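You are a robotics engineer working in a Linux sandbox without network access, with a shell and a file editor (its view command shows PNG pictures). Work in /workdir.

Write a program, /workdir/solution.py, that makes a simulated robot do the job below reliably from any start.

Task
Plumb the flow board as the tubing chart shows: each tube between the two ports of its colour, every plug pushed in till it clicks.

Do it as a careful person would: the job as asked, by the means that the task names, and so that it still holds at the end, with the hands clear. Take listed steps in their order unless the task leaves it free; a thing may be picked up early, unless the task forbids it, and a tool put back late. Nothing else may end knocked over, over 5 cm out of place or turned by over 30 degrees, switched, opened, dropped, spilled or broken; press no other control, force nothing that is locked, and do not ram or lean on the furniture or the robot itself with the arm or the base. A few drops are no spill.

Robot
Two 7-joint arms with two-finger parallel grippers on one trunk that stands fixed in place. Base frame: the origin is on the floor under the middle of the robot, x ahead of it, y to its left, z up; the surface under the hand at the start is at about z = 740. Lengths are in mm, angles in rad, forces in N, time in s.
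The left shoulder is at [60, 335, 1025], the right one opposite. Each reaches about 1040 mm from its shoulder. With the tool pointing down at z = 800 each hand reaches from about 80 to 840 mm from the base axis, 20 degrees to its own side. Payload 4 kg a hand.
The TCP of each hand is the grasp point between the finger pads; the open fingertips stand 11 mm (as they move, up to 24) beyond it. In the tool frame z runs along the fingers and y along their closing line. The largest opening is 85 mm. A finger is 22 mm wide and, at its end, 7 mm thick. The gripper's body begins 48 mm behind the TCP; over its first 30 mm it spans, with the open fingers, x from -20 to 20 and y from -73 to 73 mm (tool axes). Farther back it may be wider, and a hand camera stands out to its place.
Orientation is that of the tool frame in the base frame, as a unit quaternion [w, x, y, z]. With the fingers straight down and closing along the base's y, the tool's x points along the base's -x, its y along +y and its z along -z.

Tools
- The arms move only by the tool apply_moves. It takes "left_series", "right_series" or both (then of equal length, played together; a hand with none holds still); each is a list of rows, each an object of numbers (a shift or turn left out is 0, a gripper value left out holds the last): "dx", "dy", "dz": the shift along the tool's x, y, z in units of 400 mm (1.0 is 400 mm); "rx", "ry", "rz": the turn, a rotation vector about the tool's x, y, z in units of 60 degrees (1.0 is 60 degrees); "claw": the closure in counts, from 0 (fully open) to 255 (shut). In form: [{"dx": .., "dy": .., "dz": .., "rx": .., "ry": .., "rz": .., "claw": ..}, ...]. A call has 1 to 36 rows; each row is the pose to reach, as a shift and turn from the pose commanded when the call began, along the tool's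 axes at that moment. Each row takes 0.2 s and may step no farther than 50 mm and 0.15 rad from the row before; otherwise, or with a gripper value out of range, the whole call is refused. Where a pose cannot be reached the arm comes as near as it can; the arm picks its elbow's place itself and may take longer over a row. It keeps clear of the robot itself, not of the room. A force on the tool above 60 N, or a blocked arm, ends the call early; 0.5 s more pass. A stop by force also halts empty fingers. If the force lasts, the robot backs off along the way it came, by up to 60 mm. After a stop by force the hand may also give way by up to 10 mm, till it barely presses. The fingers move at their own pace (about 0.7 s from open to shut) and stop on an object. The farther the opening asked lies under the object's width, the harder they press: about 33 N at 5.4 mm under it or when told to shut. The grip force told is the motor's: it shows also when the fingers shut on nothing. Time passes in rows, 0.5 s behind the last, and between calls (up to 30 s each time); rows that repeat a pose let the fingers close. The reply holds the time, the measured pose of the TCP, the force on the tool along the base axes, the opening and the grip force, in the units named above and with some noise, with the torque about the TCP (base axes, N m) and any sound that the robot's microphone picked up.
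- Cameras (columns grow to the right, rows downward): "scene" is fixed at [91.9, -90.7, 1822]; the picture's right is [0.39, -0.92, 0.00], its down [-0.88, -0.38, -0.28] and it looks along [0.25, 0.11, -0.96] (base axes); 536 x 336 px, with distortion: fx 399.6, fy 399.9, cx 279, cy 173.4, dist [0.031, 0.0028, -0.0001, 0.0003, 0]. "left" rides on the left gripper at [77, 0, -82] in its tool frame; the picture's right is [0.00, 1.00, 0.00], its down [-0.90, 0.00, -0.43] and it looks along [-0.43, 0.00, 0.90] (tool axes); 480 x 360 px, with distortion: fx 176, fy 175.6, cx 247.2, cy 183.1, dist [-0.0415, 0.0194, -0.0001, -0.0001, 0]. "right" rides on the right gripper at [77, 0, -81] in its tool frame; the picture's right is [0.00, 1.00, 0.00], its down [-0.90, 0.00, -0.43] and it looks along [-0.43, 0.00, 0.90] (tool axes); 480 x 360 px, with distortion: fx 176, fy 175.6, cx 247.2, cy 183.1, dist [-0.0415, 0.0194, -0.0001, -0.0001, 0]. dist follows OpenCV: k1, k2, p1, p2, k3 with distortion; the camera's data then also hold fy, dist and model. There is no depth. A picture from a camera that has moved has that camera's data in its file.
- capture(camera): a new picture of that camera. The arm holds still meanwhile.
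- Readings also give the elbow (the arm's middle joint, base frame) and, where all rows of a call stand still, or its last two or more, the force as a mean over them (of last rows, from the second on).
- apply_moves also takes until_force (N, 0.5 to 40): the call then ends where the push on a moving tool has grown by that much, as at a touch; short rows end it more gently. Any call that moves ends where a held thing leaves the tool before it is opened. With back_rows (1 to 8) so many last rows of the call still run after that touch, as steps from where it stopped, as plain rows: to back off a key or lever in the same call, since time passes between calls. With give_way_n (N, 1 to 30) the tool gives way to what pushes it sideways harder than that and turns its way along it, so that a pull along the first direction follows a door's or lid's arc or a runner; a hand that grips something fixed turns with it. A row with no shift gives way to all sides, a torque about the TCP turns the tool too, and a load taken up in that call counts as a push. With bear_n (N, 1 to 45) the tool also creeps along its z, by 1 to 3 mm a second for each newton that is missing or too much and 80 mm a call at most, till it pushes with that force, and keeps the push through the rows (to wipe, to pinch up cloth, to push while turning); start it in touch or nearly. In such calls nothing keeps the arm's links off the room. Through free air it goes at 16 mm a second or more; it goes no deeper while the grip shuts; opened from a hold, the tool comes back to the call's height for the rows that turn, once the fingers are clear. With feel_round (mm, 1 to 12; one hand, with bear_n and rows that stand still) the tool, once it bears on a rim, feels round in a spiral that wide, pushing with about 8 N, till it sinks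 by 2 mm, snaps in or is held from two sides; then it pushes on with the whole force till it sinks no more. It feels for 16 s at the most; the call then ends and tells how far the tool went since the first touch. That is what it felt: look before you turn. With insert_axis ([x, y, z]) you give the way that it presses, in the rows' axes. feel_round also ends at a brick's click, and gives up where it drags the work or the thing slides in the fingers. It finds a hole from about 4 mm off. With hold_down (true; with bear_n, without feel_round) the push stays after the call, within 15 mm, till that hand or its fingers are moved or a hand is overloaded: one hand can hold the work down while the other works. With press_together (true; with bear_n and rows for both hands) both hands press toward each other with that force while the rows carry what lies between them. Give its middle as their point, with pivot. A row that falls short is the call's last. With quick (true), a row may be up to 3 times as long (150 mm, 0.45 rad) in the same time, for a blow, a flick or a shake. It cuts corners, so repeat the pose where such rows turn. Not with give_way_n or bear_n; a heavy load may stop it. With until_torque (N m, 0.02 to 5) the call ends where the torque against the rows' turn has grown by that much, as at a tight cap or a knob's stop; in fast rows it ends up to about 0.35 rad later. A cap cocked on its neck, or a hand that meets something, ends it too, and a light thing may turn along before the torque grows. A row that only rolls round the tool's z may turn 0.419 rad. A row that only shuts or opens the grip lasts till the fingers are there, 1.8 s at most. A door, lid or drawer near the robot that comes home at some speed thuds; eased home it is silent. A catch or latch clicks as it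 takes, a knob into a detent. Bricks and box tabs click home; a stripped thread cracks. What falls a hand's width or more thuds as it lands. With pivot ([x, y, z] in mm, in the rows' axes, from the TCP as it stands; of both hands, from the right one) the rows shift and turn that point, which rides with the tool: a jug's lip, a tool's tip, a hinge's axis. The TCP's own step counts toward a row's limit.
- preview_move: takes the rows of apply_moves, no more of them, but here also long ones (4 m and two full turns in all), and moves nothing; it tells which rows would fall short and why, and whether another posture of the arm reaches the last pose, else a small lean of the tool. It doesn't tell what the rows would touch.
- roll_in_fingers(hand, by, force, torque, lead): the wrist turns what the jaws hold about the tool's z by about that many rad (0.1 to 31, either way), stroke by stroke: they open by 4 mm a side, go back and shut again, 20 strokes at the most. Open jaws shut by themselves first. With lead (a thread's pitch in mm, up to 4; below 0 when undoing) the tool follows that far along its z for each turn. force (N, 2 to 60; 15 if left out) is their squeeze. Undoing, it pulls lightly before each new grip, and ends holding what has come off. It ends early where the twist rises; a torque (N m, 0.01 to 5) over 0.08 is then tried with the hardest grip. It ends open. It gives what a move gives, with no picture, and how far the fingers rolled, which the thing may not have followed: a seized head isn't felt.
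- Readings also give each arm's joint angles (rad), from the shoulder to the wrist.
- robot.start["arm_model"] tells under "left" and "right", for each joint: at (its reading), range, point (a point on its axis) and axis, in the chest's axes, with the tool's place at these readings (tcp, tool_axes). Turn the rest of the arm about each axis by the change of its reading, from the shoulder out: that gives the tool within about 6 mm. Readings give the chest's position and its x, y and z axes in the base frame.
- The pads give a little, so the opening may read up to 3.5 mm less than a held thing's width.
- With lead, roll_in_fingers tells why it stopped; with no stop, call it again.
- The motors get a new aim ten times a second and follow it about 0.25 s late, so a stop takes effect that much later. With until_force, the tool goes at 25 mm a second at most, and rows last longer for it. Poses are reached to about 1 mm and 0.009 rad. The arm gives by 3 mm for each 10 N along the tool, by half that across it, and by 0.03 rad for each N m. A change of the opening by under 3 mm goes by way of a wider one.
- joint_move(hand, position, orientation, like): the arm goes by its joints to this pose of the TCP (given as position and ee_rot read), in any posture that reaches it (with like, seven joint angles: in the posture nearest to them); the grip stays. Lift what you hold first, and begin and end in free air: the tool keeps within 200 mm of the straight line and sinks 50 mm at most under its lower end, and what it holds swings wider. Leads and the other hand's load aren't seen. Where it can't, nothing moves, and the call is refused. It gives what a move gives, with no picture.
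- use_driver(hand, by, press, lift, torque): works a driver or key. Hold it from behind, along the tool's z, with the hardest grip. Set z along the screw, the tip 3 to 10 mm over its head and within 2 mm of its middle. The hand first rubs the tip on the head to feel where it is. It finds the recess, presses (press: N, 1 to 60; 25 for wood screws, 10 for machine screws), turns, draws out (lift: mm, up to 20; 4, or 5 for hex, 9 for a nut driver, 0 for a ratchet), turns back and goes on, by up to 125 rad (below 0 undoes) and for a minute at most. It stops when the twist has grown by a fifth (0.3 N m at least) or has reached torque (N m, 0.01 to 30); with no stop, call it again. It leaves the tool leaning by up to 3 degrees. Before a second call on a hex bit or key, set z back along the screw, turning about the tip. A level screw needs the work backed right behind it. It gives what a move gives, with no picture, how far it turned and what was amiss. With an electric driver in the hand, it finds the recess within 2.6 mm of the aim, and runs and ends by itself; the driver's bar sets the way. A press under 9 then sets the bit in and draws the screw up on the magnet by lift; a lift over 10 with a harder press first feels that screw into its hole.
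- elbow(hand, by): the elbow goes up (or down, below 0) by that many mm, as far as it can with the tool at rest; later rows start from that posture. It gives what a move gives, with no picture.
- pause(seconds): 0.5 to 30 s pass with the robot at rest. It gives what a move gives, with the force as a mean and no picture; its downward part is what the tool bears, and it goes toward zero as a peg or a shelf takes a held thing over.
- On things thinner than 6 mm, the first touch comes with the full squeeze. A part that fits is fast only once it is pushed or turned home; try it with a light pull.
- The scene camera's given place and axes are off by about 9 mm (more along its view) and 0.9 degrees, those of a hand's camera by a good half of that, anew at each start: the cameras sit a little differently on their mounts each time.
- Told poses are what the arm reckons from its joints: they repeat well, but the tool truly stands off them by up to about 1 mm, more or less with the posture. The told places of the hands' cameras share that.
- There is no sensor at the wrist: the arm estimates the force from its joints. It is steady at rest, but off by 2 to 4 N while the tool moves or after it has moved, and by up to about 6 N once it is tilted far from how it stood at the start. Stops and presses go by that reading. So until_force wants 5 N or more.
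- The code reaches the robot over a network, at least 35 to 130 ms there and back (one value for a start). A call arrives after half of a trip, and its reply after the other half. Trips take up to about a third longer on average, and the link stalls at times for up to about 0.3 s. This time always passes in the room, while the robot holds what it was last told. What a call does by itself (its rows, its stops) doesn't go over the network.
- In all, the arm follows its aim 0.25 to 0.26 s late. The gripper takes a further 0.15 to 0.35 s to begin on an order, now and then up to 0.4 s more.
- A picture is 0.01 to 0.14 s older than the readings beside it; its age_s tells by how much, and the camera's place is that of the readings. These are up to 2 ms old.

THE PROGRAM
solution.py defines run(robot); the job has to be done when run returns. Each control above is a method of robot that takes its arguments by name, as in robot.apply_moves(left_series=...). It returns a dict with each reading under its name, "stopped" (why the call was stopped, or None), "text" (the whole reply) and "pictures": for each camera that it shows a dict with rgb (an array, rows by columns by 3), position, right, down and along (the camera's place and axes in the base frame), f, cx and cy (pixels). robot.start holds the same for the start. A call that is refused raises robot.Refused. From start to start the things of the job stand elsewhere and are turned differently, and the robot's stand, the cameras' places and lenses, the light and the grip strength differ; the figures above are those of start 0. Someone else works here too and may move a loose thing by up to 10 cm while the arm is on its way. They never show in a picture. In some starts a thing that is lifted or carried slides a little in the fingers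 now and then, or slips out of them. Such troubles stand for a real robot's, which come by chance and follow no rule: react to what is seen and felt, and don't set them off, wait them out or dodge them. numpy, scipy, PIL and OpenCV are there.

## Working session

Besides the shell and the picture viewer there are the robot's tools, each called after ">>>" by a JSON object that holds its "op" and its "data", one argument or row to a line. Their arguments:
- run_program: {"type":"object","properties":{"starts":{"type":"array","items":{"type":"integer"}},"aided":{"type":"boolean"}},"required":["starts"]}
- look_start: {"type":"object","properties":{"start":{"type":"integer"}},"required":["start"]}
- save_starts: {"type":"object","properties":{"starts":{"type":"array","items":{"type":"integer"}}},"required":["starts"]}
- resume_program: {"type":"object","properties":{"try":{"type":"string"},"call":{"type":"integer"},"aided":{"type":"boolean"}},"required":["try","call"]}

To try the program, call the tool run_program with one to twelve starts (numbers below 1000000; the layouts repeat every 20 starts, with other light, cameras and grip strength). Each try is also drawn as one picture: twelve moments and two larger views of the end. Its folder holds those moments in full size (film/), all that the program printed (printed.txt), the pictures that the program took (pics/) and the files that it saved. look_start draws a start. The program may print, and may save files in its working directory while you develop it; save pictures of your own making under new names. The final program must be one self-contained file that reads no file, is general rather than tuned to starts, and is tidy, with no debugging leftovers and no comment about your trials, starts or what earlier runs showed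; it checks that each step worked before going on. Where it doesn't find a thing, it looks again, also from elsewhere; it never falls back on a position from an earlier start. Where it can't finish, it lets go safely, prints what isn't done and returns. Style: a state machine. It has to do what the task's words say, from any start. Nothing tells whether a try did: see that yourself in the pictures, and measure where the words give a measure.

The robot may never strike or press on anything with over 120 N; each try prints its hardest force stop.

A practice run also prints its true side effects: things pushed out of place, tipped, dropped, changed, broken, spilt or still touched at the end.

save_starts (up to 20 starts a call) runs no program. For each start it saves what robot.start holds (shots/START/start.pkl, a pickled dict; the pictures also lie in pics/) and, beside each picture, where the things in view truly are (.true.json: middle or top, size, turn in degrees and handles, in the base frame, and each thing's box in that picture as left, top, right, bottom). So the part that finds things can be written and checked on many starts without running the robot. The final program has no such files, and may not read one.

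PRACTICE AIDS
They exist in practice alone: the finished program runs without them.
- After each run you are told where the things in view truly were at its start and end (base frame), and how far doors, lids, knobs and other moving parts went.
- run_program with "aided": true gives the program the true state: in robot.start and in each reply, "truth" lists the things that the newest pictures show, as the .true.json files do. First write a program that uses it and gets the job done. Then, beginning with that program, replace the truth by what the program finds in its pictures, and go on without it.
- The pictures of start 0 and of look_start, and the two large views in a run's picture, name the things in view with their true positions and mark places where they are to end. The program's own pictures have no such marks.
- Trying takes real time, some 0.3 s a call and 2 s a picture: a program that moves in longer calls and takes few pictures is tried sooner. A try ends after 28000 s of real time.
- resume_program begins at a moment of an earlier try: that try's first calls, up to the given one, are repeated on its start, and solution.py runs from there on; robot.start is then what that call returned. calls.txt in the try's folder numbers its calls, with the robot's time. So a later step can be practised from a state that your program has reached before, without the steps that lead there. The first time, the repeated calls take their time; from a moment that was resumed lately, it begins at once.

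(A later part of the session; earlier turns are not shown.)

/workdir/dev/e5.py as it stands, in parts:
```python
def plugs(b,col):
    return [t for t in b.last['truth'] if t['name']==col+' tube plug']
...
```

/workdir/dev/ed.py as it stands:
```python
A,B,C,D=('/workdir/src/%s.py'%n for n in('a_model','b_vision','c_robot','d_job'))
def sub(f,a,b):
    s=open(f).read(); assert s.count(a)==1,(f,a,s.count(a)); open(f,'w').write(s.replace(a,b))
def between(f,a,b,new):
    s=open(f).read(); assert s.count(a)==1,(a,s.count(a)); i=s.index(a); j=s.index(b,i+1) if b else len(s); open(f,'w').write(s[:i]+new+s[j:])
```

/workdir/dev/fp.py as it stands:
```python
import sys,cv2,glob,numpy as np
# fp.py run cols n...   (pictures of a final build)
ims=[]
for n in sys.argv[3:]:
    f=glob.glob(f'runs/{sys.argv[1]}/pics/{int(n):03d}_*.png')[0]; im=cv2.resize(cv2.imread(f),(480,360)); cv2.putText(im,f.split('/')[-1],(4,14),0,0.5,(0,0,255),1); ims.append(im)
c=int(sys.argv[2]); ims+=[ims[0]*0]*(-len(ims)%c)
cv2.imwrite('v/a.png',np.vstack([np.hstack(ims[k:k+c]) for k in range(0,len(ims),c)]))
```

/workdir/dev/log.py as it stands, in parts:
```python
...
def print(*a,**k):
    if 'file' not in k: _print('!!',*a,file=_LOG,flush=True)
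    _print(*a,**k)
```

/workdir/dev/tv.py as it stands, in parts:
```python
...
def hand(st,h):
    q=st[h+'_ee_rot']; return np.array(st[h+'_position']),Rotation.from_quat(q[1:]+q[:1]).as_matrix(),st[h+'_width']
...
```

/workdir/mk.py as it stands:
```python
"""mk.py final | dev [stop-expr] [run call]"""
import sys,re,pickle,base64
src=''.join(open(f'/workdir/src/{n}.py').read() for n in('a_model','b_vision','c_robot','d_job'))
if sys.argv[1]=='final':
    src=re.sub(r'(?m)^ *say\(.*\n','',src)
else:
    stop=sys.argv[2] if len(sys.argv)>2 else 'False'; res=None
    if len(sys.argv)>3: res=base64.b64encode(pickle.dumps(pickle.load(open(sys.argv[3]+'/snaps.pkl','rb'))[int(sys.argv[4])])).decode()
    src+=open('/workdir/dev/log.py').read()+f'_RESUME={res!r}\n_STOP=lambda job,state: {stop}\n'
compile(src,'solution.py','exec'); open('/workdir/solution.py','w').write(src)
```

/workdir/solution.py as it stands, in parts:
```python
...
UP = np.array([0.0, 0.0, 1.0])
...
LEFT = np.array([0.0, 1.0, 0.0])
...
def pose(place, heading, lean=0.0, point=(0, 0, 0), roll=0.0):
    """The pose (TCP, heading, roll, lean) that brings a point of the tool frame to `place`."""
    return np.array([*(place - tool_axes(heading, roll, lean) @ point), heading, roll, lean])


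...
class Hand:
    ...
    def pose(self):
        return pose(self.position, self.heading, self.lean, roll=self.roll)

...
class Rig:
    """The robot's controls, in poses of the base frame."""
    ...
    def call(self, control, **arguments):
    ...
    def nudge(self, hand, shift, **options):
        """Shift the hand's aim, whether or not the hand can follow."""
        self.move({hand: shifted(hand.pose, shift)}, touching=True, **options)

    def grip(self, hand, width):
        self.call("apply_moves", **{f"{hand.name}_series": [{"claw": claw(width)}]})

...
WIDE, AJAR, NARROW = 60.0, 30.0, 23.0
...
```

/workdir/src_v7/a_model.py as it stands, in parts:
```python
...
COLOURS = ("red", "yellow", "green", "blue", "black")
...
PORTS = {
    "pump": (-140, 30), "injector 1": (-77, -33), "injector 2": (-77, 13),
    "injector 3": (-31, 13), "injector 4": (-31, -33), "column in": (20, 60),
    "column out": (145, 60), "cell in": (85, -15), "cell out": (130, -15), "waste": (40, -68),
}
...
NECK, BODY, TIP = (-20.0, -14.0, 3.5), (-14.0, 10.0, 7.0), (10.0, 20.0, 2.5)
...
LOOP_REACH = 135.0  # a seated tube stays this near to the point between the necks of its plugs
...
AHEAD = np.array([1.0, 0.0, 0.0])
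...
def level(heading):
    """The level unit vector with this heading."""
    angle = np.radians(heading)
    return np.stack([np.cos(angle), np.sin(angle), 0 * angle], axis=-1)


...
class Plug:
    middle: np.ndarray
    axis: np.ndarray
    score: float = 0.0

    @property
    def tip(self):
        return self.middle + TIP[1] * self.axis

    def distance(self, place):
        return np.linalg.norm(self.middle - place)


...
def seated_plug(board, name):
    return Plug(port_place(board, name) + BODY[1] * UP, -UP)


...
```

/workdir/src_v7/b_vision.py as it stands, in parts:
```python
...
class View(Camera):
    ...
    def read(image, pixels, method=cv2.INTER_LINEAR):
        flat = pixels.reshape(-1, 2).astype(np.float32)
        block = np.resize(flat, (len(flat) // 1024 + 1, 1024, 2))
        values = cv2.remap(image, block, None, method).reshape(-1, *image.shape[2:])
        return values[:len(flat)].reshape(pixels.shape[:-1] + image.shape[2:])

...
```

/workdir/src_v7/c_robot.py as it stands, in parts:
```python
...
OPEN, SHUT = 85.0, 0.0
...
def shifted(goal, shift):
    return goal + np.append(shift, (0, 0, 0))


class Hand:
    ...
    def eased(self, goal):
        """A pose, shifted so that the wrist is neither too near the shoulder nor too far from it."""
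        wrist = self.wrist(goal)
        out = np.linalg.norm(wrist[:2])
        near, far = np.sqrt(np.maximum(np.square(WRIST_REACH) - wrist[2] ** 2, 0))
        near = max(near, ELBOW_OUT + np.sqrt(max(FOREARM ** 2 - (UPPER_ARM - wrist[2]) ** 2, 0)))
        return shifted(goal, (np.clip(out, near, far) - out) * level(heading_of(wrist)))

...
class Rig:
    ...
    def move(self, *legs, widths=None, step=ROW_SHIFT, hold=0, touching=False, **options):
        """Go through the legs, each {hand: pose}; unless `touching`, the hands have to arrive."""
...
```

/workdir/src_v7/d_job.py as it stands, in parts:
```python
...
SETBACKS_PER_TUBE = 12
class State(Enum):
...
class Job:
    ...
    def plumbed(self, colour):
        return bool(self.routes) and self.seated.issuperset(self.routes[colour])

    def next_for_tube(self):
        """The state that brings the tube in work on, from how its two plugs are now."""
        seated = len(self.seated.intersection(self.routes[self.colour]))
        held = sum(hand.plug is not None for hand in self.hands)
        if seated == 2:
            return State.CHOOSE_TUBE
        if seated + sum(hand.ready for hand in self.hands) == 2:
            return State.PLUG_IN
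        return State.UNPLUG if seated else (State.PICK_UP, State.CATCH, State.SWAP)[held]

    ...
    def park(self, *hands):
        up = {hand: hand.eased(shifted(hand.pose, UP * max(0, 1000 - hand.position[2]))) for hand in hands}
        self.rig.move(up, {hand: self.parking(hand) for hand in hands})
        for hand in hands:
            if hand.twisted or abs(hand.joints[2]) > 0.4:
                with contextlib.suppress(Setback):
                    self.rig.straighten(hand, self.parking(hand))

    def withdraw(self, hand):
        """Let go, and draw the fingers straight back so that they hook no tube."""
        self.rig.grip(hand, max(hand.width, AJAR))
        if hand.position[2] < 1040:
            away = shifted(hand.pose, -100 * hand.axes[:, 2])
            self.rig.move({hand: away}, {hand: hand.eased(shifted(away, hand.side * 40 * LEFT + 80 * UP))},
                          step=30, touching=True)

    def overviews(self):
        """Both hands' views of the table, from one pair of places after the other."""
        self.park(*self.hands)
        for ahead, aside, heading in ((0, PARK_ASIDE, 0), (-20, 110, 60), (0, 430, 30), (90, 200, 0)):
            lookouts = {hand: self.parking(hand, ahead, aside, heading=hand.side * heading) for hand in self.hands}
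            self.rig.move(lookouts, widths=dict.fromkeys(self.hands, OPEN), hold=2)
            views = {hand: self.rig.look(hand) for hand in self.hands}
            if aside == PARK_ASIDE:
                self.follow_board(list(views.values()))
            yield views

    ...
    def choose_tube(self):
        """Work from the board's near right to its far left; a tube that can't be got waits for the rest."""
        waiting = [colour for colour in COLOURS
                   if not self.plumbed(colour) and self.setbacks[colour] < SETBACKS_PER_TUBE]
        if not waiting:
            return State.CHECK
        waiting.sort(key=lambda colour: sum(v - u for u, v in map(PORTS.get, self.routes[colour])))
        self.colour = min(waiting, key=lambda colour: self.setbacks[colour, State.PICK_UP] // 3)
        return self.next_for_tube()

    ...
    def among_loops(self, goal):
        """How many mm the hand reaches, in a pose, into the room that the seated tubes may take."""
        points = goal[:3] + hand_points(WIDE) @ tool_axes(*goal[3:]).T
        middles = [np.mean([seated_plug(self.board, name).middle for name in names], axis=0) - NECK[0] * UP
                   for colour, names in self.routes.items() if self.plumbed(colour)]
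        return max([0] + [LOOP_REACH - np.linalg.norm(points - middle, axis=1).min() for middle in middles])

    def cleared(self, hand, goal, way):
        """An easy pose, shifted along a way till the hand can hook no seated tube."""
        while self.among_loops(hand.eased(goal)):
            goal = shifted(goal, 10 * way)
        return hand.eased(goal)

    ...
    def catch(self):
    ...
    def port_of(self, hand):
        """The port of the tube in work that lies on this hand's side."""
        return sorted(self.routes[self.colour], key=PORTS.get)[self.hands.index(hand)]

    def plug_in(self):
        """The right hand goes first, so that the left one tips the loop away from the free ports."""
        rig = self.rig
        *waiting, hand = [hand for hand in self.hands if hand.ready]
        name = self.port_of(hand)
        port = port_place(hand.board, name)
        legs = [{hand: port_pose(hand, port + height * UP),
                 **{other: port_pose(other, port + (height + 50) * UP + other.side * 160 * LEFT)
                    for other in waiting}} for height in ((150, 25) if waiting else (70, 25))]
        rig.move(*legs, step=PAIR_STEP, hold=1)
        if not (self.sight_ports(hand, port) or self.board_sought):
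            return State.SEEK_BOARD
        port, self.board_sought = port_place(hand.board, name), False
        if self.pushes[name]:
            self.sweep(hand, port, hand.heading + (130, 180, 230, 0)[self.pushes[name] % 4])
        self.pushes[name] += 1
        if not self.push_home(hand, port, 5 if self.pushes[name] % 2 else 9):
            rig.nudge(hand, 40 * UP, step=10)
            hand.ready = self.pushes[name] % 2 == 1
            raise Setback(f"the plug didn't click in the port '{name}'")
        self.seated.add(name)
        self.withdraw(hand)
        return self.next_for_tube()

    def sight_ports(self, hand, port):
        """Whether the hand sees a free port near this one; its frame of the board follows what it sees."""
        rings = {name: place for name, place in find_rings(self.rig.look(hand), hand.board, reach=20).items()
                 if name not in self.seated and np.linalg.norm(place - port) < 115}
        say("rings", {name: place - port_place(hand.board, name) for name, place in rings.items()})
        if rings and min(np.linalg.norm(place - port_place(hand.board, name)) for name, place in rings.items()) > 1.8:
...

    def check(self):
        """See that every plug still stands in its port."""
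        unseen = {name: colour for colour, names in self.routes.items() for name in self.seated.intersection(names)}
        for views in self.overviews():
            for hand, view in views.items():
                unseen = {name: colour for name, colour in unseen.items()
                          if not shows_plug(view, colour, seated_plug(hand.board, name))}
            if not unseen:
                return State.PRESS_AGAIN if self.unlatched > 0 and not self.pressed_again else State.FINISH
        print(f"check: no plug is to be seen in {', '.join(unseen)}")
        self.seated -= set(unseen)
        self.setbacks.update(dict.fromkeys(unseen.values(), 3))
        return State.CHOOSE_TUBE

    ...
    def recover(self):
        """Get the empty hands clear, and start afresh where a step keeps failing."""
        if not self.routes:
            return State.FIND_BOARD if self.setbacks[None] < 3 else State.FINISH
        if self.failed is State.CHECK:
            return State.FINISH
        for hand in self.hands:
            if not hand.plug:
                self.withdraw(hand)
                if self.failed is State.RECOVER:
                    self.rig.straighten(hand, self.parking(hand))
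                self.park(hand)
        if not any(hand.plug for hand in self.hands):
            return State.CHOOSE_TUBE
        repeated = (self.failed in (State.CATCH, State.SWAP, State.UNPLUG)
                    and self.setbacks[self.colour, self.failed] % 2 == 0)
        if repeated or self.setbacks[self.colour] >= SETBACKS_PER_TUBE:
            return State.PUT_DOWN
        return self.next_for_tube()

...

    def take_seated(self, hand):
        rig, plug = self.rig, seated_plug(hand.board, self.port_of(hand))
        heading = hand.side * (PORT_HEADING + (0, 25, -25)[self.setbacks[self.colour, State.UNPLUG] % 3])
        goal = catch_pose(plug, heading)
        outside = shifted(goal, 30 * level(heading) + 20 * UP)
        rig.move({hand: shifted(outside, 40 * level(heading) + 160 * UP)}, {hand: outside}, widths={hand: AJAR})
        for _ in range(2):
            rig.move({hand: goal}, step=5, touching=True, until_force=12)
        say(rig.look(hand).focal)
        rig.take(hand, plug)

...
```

View /workdir/v/a.png

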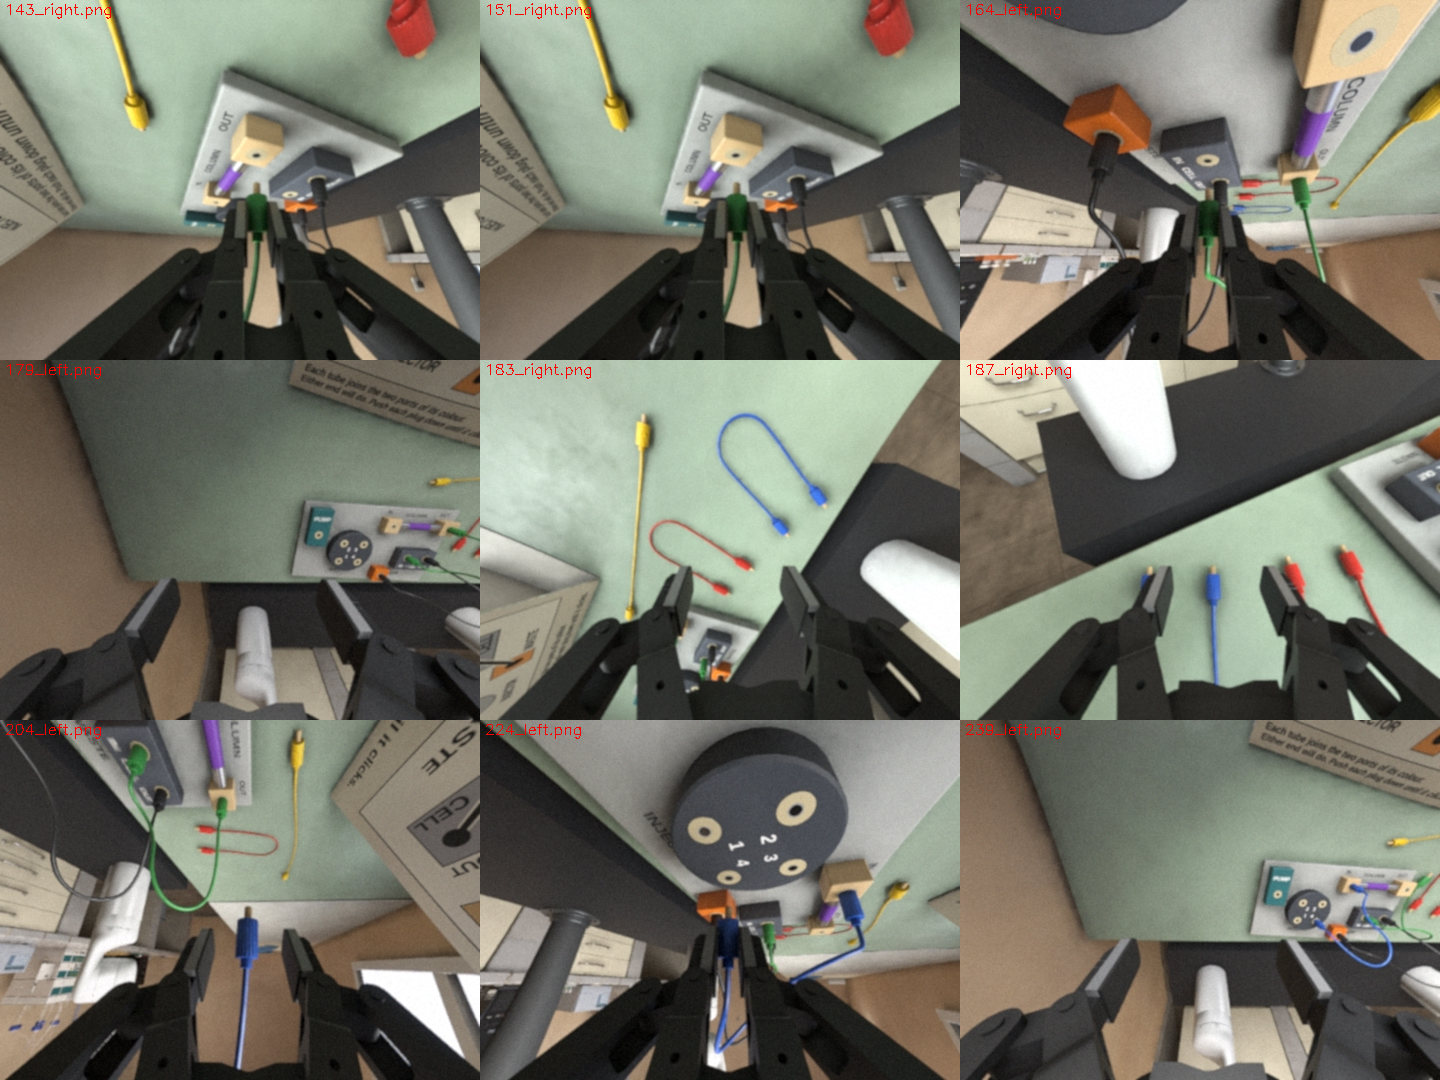

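```bash
cd /workdir && cat > dev/probe1.py <<'E'

def run(robot):
    rig = Rig(robot); L, R = rig.hands
    def snap(tag):
        r = rig.call("capture", camera="left")
        cv2.imwrite(f"p_{tag}_l.png", r["pictures"]["left"]["rgb"][..., ::-1])
        r2 = rig.call("capture", camera="right")
        cv2.imwrite(f"p_{tag}_r.png", r2["pictures"]["right"]["rgb"][..., ::-1])
        print(tag, R.pose.round(), r2.get("right_force"), {k: v for k, v in rig.heard.items() if k != "None"}, [(t["name"][6:], t["centre"]) for t in r["truth"] if "green" in t["name"]])
    snap("0")
    rig.grip(R, AJAR)
    for k in range(4):
        rig.nudge(R, -25 * R.axes[:, 2]); snap(f"{k+1}")
    for k in range(3):
        rig.nudge(R, (-40 * LEFT + 80 * UP) / 3); snap(f"{k+5}")
E
cat final_v7.py dev/probe1.py > solution.py
```

```text
(no output)
```

>>> {"op": "resume_program", "data": {
  "try": "runs/033_start115",
  "call": 186,
  "aided": true
}}

```text
start 115: the program ran to its end; ended at 325 s after 24 calls; force stops 0; side effects: flow blue tube b is still touched; picture: runs/034_start115/film.png
truly, at the start (base frame, mm): red tube middle [397.0, -241.0, 743.0]; red tube plug middle [317.0, -185.0, 747.0], turned 73.0 degrees; red tube plug middle [300.0, -248.0, 747.0], turned 73.0 degrees; yellow tube middle [477.0, -224.0, 743.0]; yellow tube plug middle [469.0, -67.0, 747.0], turned 0.0 degrees; yellow tube plug middle [486.0, -382.0, 747.0], turned 180.0 degrees; blue tube middle [339.0, -398.0, 743.0]; blue tube plug middle [271.0, -328.0, 747.0], turned 62.0 degrees; green tube middle [421.0, 352.0, 743.0]; green tube plug middle [361.0, 429.0, 747.0], turned 56.0 degrees; green tube plug middle [326.0, 373.0, 747.0], turned 56.0 degrees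; black tube middle [342.0, 295.0, 743.0]; black tube plug middle [253.0, 335.0, 747.0], turned 83.0 degrees; black tube plug middle [247.0, 270.0, 747.0], turned 83.0 degrees; flow board middle [321.0, 52.0, 762.0], turned -93.0 degrees; tubing chart middle [674.0, 48.0, 873.0], turned -104.0 degrees
truly, at the end (base frame, mm): red tube middle [397.0, -241.0, 743.0]; red tube plug middle [317.0, -185.0, 747.0], turned 73.0 degrees; yellow tube middle [488.0, -223.0, 743.0]; yellow tube plug middle [469.0, -66.0, 747.0], turned 5.0 degrees; yellow tube plug middle [488.0, -379.0, 747.0], turned -8.0 degrees; blue tube middle [337.0, 108.0, 887.0]; blue tube plug middle [380.0, 29.0, 795.0], turned -72.0 degrees; blue tube plug middle [380.0, 188.0, 880.0], turned 49.0 degrees; green tube middle [292.0, -120.0, 800.0]; green tube plug middle [302.0, -33.0, 796.0], turned 72.0 degrees; black tube middle [261.0, -55.0, 875.0]; black tube plug middle [251.0, 15.0, 795.0], turned 69.0 degrees; black tube plug middle [299.0, -77.0, 795.0], turned -102.0 degrees; flow board middle [321.0, 52.0, 762.0], turned -93.0 degrees; tubing chart middle [674.0, 48.0, 873.0], turned -104.0 degrees
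0 [386.  11. 810. -70.   0.  42.] None {} [('tube', [340.0, -75.0, 880.0]), ('tube plug', [301.0, -33.0, 795.0]), ('tube plug', [373.0, -96.0, 795.0])]
1 [392.  -4. 827. -70.   0.  42.] None {} [('tube', [340.0, -75.0, 880.0]), ('tube plug', [301.0, -32.0, 795.0]), ('tube plug', [373.0, -96.0, 795.0])]
2 [397. -19. 846. -70.   0.  42.] None {} [('tube', [340.0, -75.0, 880.0]), ('tube plug', [301.0, -32.0, 795.0]), ('tube plug', [373.0, -96.0, 795.0])]
3 [403. -36. 864. -70.   0.  42.] None {} [('tube', [344.0, -79.0, 879.0]), ('tube plug', [301.0, -32.0, 795.0]), ('tube plug', [373.0, -96.0, 795.0])]
4 [409. -50. 882. -70.   0.  42.] None {} [('tube', [348.0, -92.0, 878.0]), ('tube plug', [301.0, -33.0, 795.0]), ('tube plug', [373.0, -97.0, 795.0])]
5 [409. -65. 909. -70.   0.  42.] None {'pop': 1} [('tube', [290.0, -112.0, 794.0]), ('tube plug', [302.0, -33.0, 796.0]), ('tube plug', [373.0, -157.0, 747.0])]
6 [409. -78. 936. -70.   0.  42.] None {'pop': 1} [('tube', [292.0, -120.0, 800.0]), ('tube plug', [302.0, -33.0, 796.0]), ('tube plug', [374.0, -155.0, 747.0])]
7 [410. -91. 963. -70.   0.  42.] None {'pop': 1} [('tube', [292.0, -120.0, 800.0]), ('tube plug', [302.0, -33.0, 796.0]), ('tube plug', [374.0, -155.0, 747.0])]
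```

```bash
cd /workdir && python - <<'E'
import cv2,numpy as np
ims=[cv2.imread(f'runs/034_start115/p_{k}_{h}.png')[::-1,::-1] for h in 'lr' for k in (0,2,3,4)]
ims[:4]=[cv2.resize(i[60:240,120:360],(480,360),interpolation=cv2.INTER_CUBIC) for i in ims[:4]]
cv2.imwrite('v/a.png',np.vstack([np.hstack(ims[:4]),np.hstack(ims[4:])]))
E
ls runs/034_start115/film
```

```text
00_0s.png
01_24s.png
02_43s.png
03_67s.png
04_90s.png
05_114s.png
06_136s.png
07_162s.png
08_192s.png
09_243s.png
10_289s.png
11_325s.png
```

View /workdir/v/a.png

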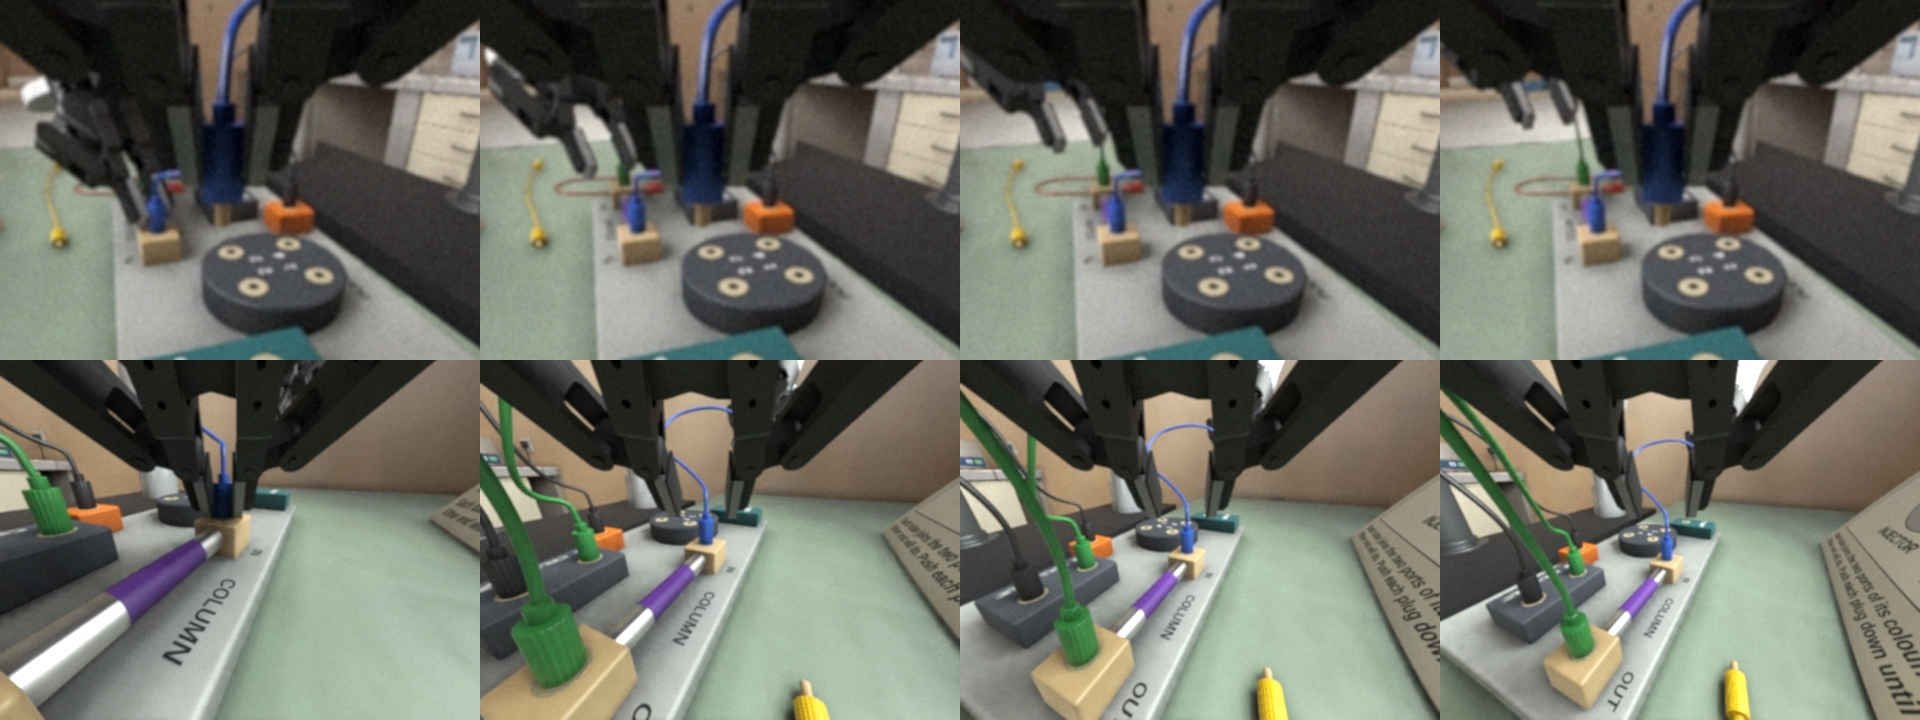

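View /workdir/runs/034_start115/film.png

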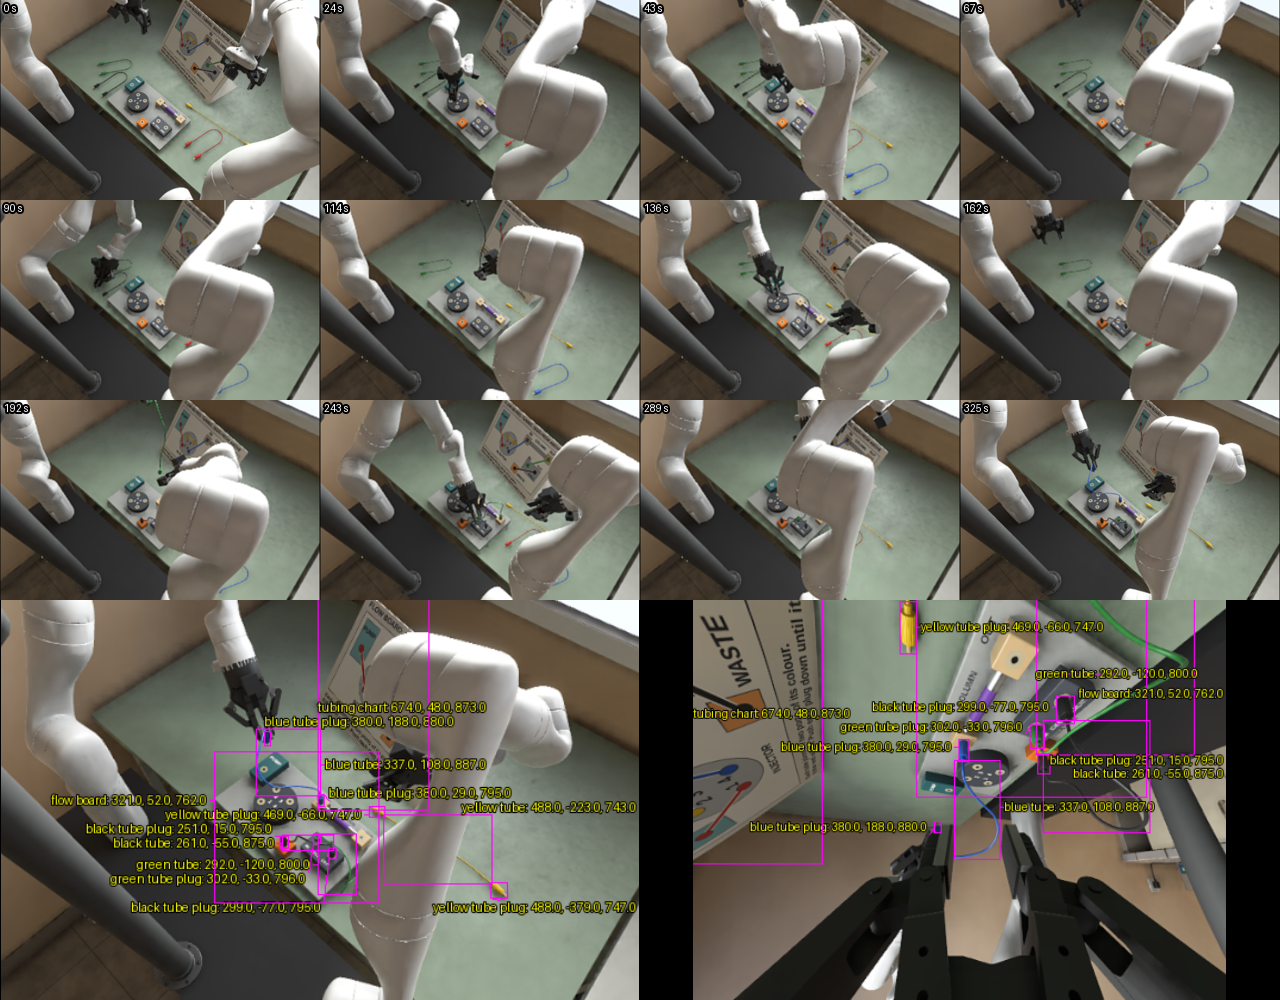

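```bash
cd /workdir && sed -n 335,347p runs/033_start115/calls.txt | tr '\n' ';'; python dev/fp.py 033_start115 3 372 379 380 389 392 400 408 460 478
cat > dev/probe2.py <<'E'

def run(robot):
    rig = Rig(robot); L, R = rig.hands
    def snap(tag):
        r = rig.call("capture", camera="left")
        cv2.imwrite(f"p_{tag}_l.png", r["pictures"]["left"]["rgb"][..., ::-1])
        r = rig.call("capture", camera="right")
        cv2.imwrite(f"p_{tag}_r.png", r["pictures"]["right"]["rgb"][..., ::-1])
        print(tag, L.pose.round(), {k: v for k, v in rig.heard.items() if k != "None"}, [t["centre"] for t in r["truth"] if "blue" in t["name"] or "board" in t["name"]])
    snap("0")
    rig.nudge(L, 20 * UP, step=4); snap("1")
    for k in range(5):
        rig.nudge(L, 26 * UP, step=13); snap(f"{k+2}")
E
cat final_v7.py dev/probe2.py > solution.py
```

```text
335 561.0 s capture;336 561.1 s capture;337 565.1 s apply_moves;338 568.0 s apply_moves;339 568.8 s apply_moves;340 570.1 s apply_moves;341 571.8 s apply_moves;342 575.4 s apply_moves;343 580.7 s apply_moves;344 584.2 s apply_moves;345 584.2 s capture;346 585.5 s pause;347 585.5 s capture;
```

View /workdir/v/a.png

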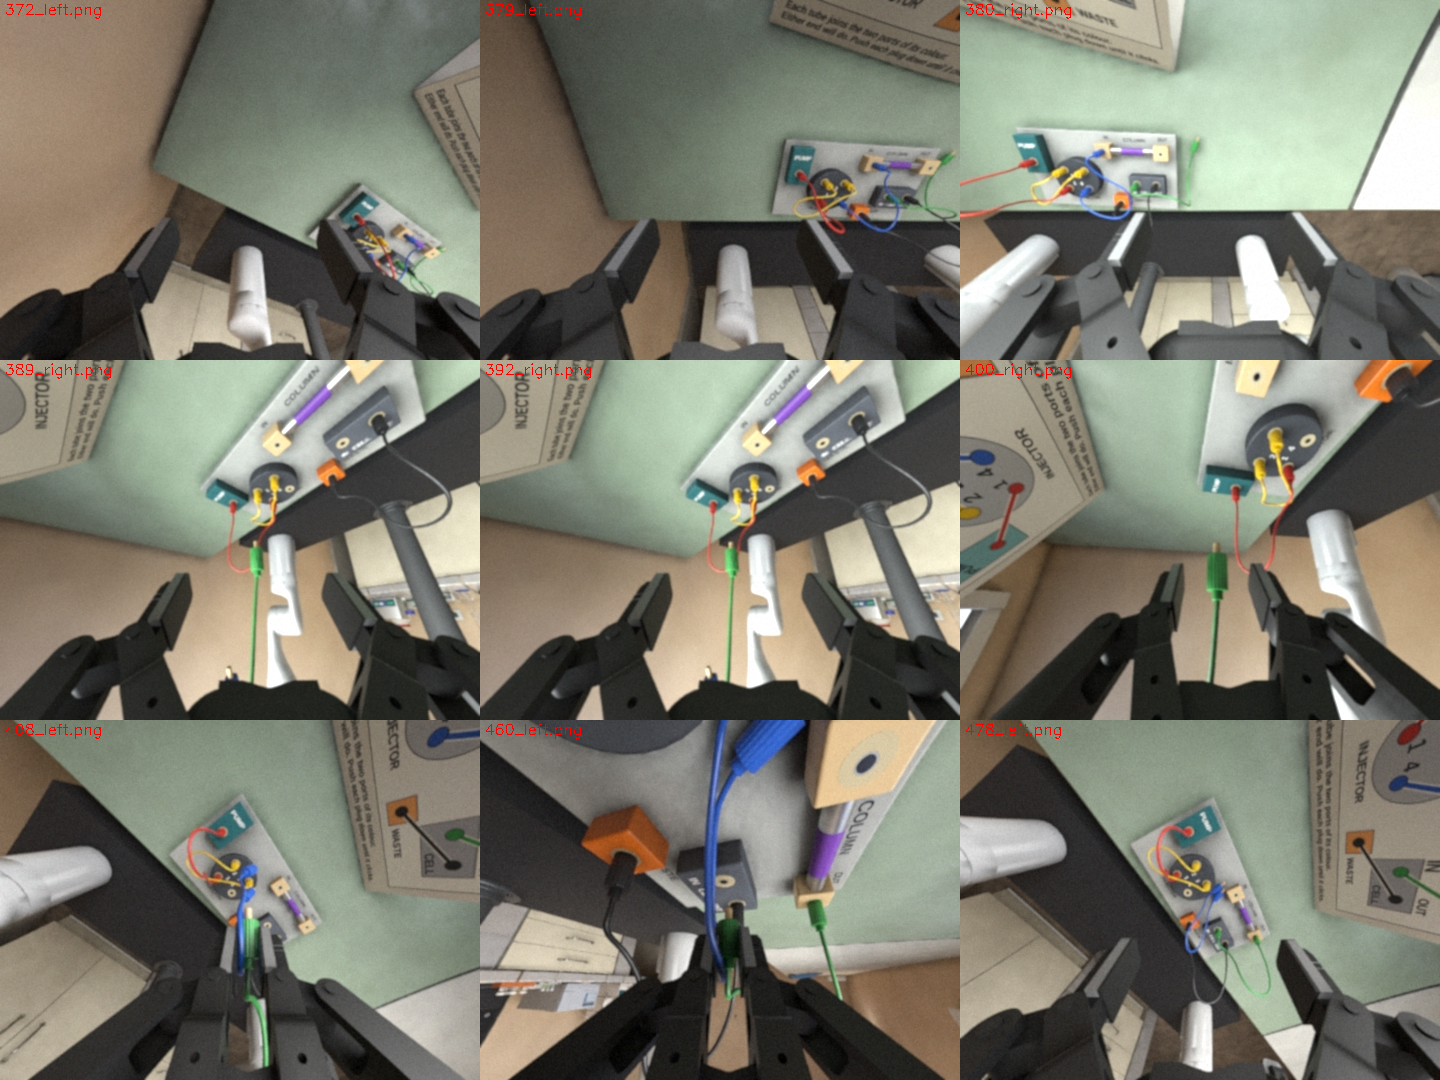

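```bash
cd /workdir && cat > /tmp/e.py <<'E'
exec(open('dev/ed.py').read())
between(D,'    def withdraw(self, hand):','    def overviews','''    def loop_middles(self):
        """For each seated tube, the point between the necks of its plugs."""
        return [np.mean([seated_plug(self.board, name).middle for name in self.routes[colour]], axis=0) - NECK[0] * UP
                for colour in COLOURS if self.plumbed(colour)]

    def withdraw(self, hand):
        """Let go, and draw the fingers straight back; swerve where a knuckle would go through a loop."""
        self.rig.grip(hand, max(hand.width, AJAR))
        if hand.position[2] >= 1040:
            return
        back, aside = -hand.axes[:, 2], hand.side * LEFT
        loops = np.reshape(self.loop_middles(), (-1, 3)) - hand.position
        if np.any(loops @ back > 0) and np.all(loops @ AHEAD < -20):
            steps = [40 * back, 30 * AHEAD + 20 * UP, 110 * UP, 70 * aside]
        else:
            steps = [100 * back, 40 * aside + 80 * UP]
        *way, end = (shifted(hand.pose, shift) for shift in np.cumsum(steps, axis=0))
        self.rig.move(*({hand: goal} for goal in (*way, hand.eased(end))), step=30, touching=True)

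''')
between(D,'        middles = [np.mean([seated_plug','\n    def cleared','''        return max([0] + [LOOP_REACH - np.linalg.norm(points - middle, axis=1).min()
                          for middle in self.loop_middles()])
''')
sub(D,'''{hand: outside}, widths={hand: AJAR})
''','''{hand: outside}, widths={hand: SHUT})
        rig.grip(hand, AJAR)
''')
sub(D,'''    def take_seated(self, hand):
''','''    def take_seated(self, hand):
        """Take the plug in this hand's port; the fingers come down shut, so that no loop gets between them."""
''')
E
python /tmp/e.py; grep -n "unlatched\|pressed_again" src/d_job.py; grep -n "pop" runs/031_*/log.txt runs/026_*/log.txt runs/024_*/log.txt | cut -c1-60
```

```text
80:        self.board_sought = self.pressed_again = False
504:    def unlatched(self):
516:                return State.PRESS_AGAIN if self.unlatched > 0 and not self.pressed_again else State.FINISH
589:        self.pressed_again = True
591:            if self.unlatched > 0 and self.port_of(hand) in self.seated:
runs/031_start62/log.txt:257:163 t303.5 r579 moves | R [493.
runs/031_start71/log.txt:420:263 t484.8 r996 moves | R [433.
runs/031_start76/log.txt:198:123 t227.2 r433 moves | R [437.
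runs/026_start36/log.txt:206:127 t226.8 r439 moves | R [437.
runs/024_start14/log.txt:454:281 t473.0 r584 moves | R [264.
```

```bash
cd /workdir && cat > /tmp/e.py <<'E'
exec(open('dev/ed.py').read())
between(D,'    def withdraw(self, hand):','        *way, end =','''    def withdraw(self, hand, swerve=False):
        """Let go, and draw the fingers straight back so that they hook no tube; or swerve to the far side."""
        self.rig.grip(hand, max(hand.width, AJAR))
        if hand.position[2] >= 1040:
            return
        back, aside = -hand.axes[:, 2], hand.side * LEFT
        if swerve:
            steps = [40 * back, 30 * AHEAD + 20 * UP, 110 * UP, 70 * aside]
        else:
            steps = [100 * back, 40 * aside + 80 * UP]
''')
sub(D,'''        self.seated.add(name)
        self.withdraw(hand)
        return self.next_for_tube()
''','''        self.seated.add(name)
        self.withdraw(hand, swerve=self.beside_loops(hand))
        return self.next_for_tube()

    def beside_loops(self, hand):
        """Whether the hand's way back leads along loops, all on the near side, that a knuckle could catch."""
        loops = np.reshape(self.loop_middles(), (-1, 3)) - hand.position
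        return np.any(loops @ level(hand.heading) > 0) and np.all(loops @ AHEAD < -20)
''')
sub(D,'''        self.board_sought = self.pressed_again = False
''','''        self.board_sought = False
        self.pops_answered = 0
''')
between(D,'''    @property
    def unlatched''','    def check','''    @property
    def popped(self):
        """Whether a plug that counts as seated has been heard to pop, with nothing done about it yet."""
        heard = self.rig.heard
        return len(self.seated) > heard["snap"] - heard["pop"] and heard["pop"] > self.pops_answered

''')
sub(D,'''                return State.PRESS_AGAIN if self.unlatched > 0 and not self.pressed_again else State.FINISH
''','''                return State.PRESS_AGAIN if self.popped else State.CHOOSE_TUBE if self.waiting else State.FINISH
''')
sub(D,'''        self.pressed_again = True
''','')
sub(D,'if self.unlatched > 0 and self.port_of(hand)','if self.popped and self.port_of(hand)')
sub(D,'''                self.withdraw(hand)
                self.park(hand)
        return State.CHECK
''','''                self.withdraw(hand, swerve=self.beside_loops(hand))
                self.park(hand)
        self.pops_answered = self.rig.heard["pop"]
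        return State.CHECK
''')
between(D,'        waiting = [colour for colour in COLOURS','        return self.next_for_tube()','''        if self.popped or not self.waiting:
            return State.CHECK
        in_order = sorted(self.waiting, key=lambda colour: sum(v - u for u, v in map(PORTS.get, self.routes[colour])))
        self.colour = min(in_order, key=lambda colour: self.setbacks[colour, State.PICK_UP] // 3)
''')
sub(D,'''    def next_for_tube(self):''','''    @property
    def waiting(self):
        """The tubes that are neither plumbed nor given up."""
        return [colour for colour in COLOURS if not self.plumbed(colour) and self.setbacks[colour] < SETBACKS_PER_TUBE]

    def next_for_tube(self):''')
sub(D,'''        if self.failed is State.CHECK:
''','''        if self.setbacks[self.colour, State.CHECK] >= 3:
''')
sub(D,'''        *waiting, hand = [hand''','''        *followers, hand = [hand''')
sub(D,'''for other in waiting}} for height in ((150, 25) if waiting else (70, 25))]''','''for other in followers}} for height in ((150, 25) if followers else (70, 25))]''')
E
python /tmp/e.py; cat dev/log.py; python mk.py dev "False"
```

```text
# ---- dev logging
import pickle as _pk, time as _tm
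_LOG=open('log.txt','w'); _T0=_tm.time(); _ST={}; _N=[0]; _CAPS={}
def say(*a):
    with np.printoptions(precision=2,suppress=True,linewidth=200): print('   #',*a,file=_LOG,flush=True)
_call=Rig.call
def _logged(self,control,**kw):
    if not _ST: _ST.update({k:v for k,v in self.robot.start.items() if k!='pictures'})
    _N[0]+=1
    try: rep=_call(self,control,**kw)
    except Setback as e:
        print(_N[0],'REFUSED',e,file=_LOG,flush=True); raise
    _ST.update({k:v for k,v in rep.items() if k!='pictures'})
    head='%d t%.1f r%.0f %s'%(_N[0],_ST['time'],_tm.time()-_T0,control.replace('apply_',''))
    if control=='capture':
        c=kw['camera']; pic=rep['pictures'][c]; h=[x for x in self.hands if x.name==c]
        name='c%03d_%s'%(_N[0],c)
        d=dict(pic={k:v for k,v in pic.items() if k!='rgb'},png=cv2.imencode('.png',pic['rgb'][...,::-1])[1],state={k:v for k,v in _ST.items() if k!='arm_model'})
        if h: d.update(mount=h[0].mount,gains=h[0].gains,board=h[0].board and (*h[0].board.origin,h[0].board.yaw),plug=h[0].plug and (h[0].plug.middle,h[0].plug.axis))
        j=_JOB[0]; d.update(colour=getattr(j,'colour',None),chart=j.chart and (*j.chart.origin,j.chart.yaw),step=_JOB[1])
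        _pk.dump(d,open(name+'.pkl','wb')); print(head,name,file=_LOG,flush=True)
    else:
        hs=[h for h in self.hands if h.name+'_series' in kw or kw.get('hand')==h.name]
        extra=[x for x in rep['text'].split('\n') if not x.startswith(('left_','right_','chest','time','left joints','right joints'))]
        opts={k:v for k,v in kw.items() if k in('until_force','bear_n','feel_round','seconds')}
        print(head,*['| %s %s h%.0f r%.0f l%.0f F%s w%.1f g%.0f q%s'%(h.name[0].upper(),h.position.tolist(),h.heading,h.roll,h.lean,np.round(_ST[h.name+'_force']).astype(int).tolist(),h.width,_ST[h.name+'_grasp_force'],np.round(_ST[h.name+'_joint angles'],1).tolist()) for h in hs],opts or '',extra or '',file=_LOG,flush=True)
    return rep
Rig.call=_logged
_JOB=[None,None]
def _snap(job):
    def fr(f): return f and (*f.origin,f.yaw)
    def enc(v):
        if isinstance(v,Frame): return ('F',fr(v))
        if isinstance(v,Plug): return ('P',(v.middle,v.axis,v.score))
        if isinstance(v,Hand): return ('H',v.name)
        if isinstance(v,State): return ('S',v.name)
        if isinstance(v,Counter): return ('C',[((k[0],k[1].name) if isinstance(k,tuple) else k,n) for k,n in v.items()])
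        if isinstance(v,list): return ('L',[enc(x) for x in v])
        return ('V',v)
    return dict(heard=dict(job.rig.heard),job={k:enc(v) for k,v in vars(job).items() if k not in('rig','hands')},hands=[{k:enc(v) for k,v in vars(h).items()} for h in job.rig.hands])
def _restore(job,snap):
    def dec(e):
        t,v=e
        return Counter({(k[0],State[k[1]]) if isinstance(k,tuple) else k:n for k,n in v}) if t=='C' else State[v] if t=='S' else Frame(*v) if t=='F' else Plug(*v) if t=='P' else job.rig.hands[v=='right'] if t=='H' else [dec(x) for x in v] if t=='L' else v
    for k,e in snap['job'].items(): setattr(job,k,dec(e))
    job.rig.heard=Counter(snap.get('heard') or dict(snap=len(job.seated)))
    for h,d in zip(job.rig.hands,snap['hands']):
        for k,e in d.items(): setattr(h,k,dec(e))
_SNAPS={}
_step=Job.step
def _lstep(self,state):
    _JOB[:]=self,state.name
    if _RESUME and not _SNAPS:
        import base64
        snap=_pk.loads(base64.b64decode(_RESUME)); _restore(self,snap); state=State[snap['state']]; _N[0]=snap['n']; _JOB[1]=state.name
    _SNAPS[_N[0]]=dict(_snap(self),state=state.name,n=_N[0]); _pk.dump(_SNAPS,open('snaps.pkl','wb'))
    print('==',state.name,getattr(self,'colour',None),'after call',_N[0],file=_LOG,flush=True)
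    if _STOP(self,state): return State.DONE
    return _step(self,state)
Job.step=_lstep
_print=print
def print(*a,**k):
    if 'file' not in k: _print('!!',*a,file=_LOG,flush=True)
    _print(*a,**k)
```

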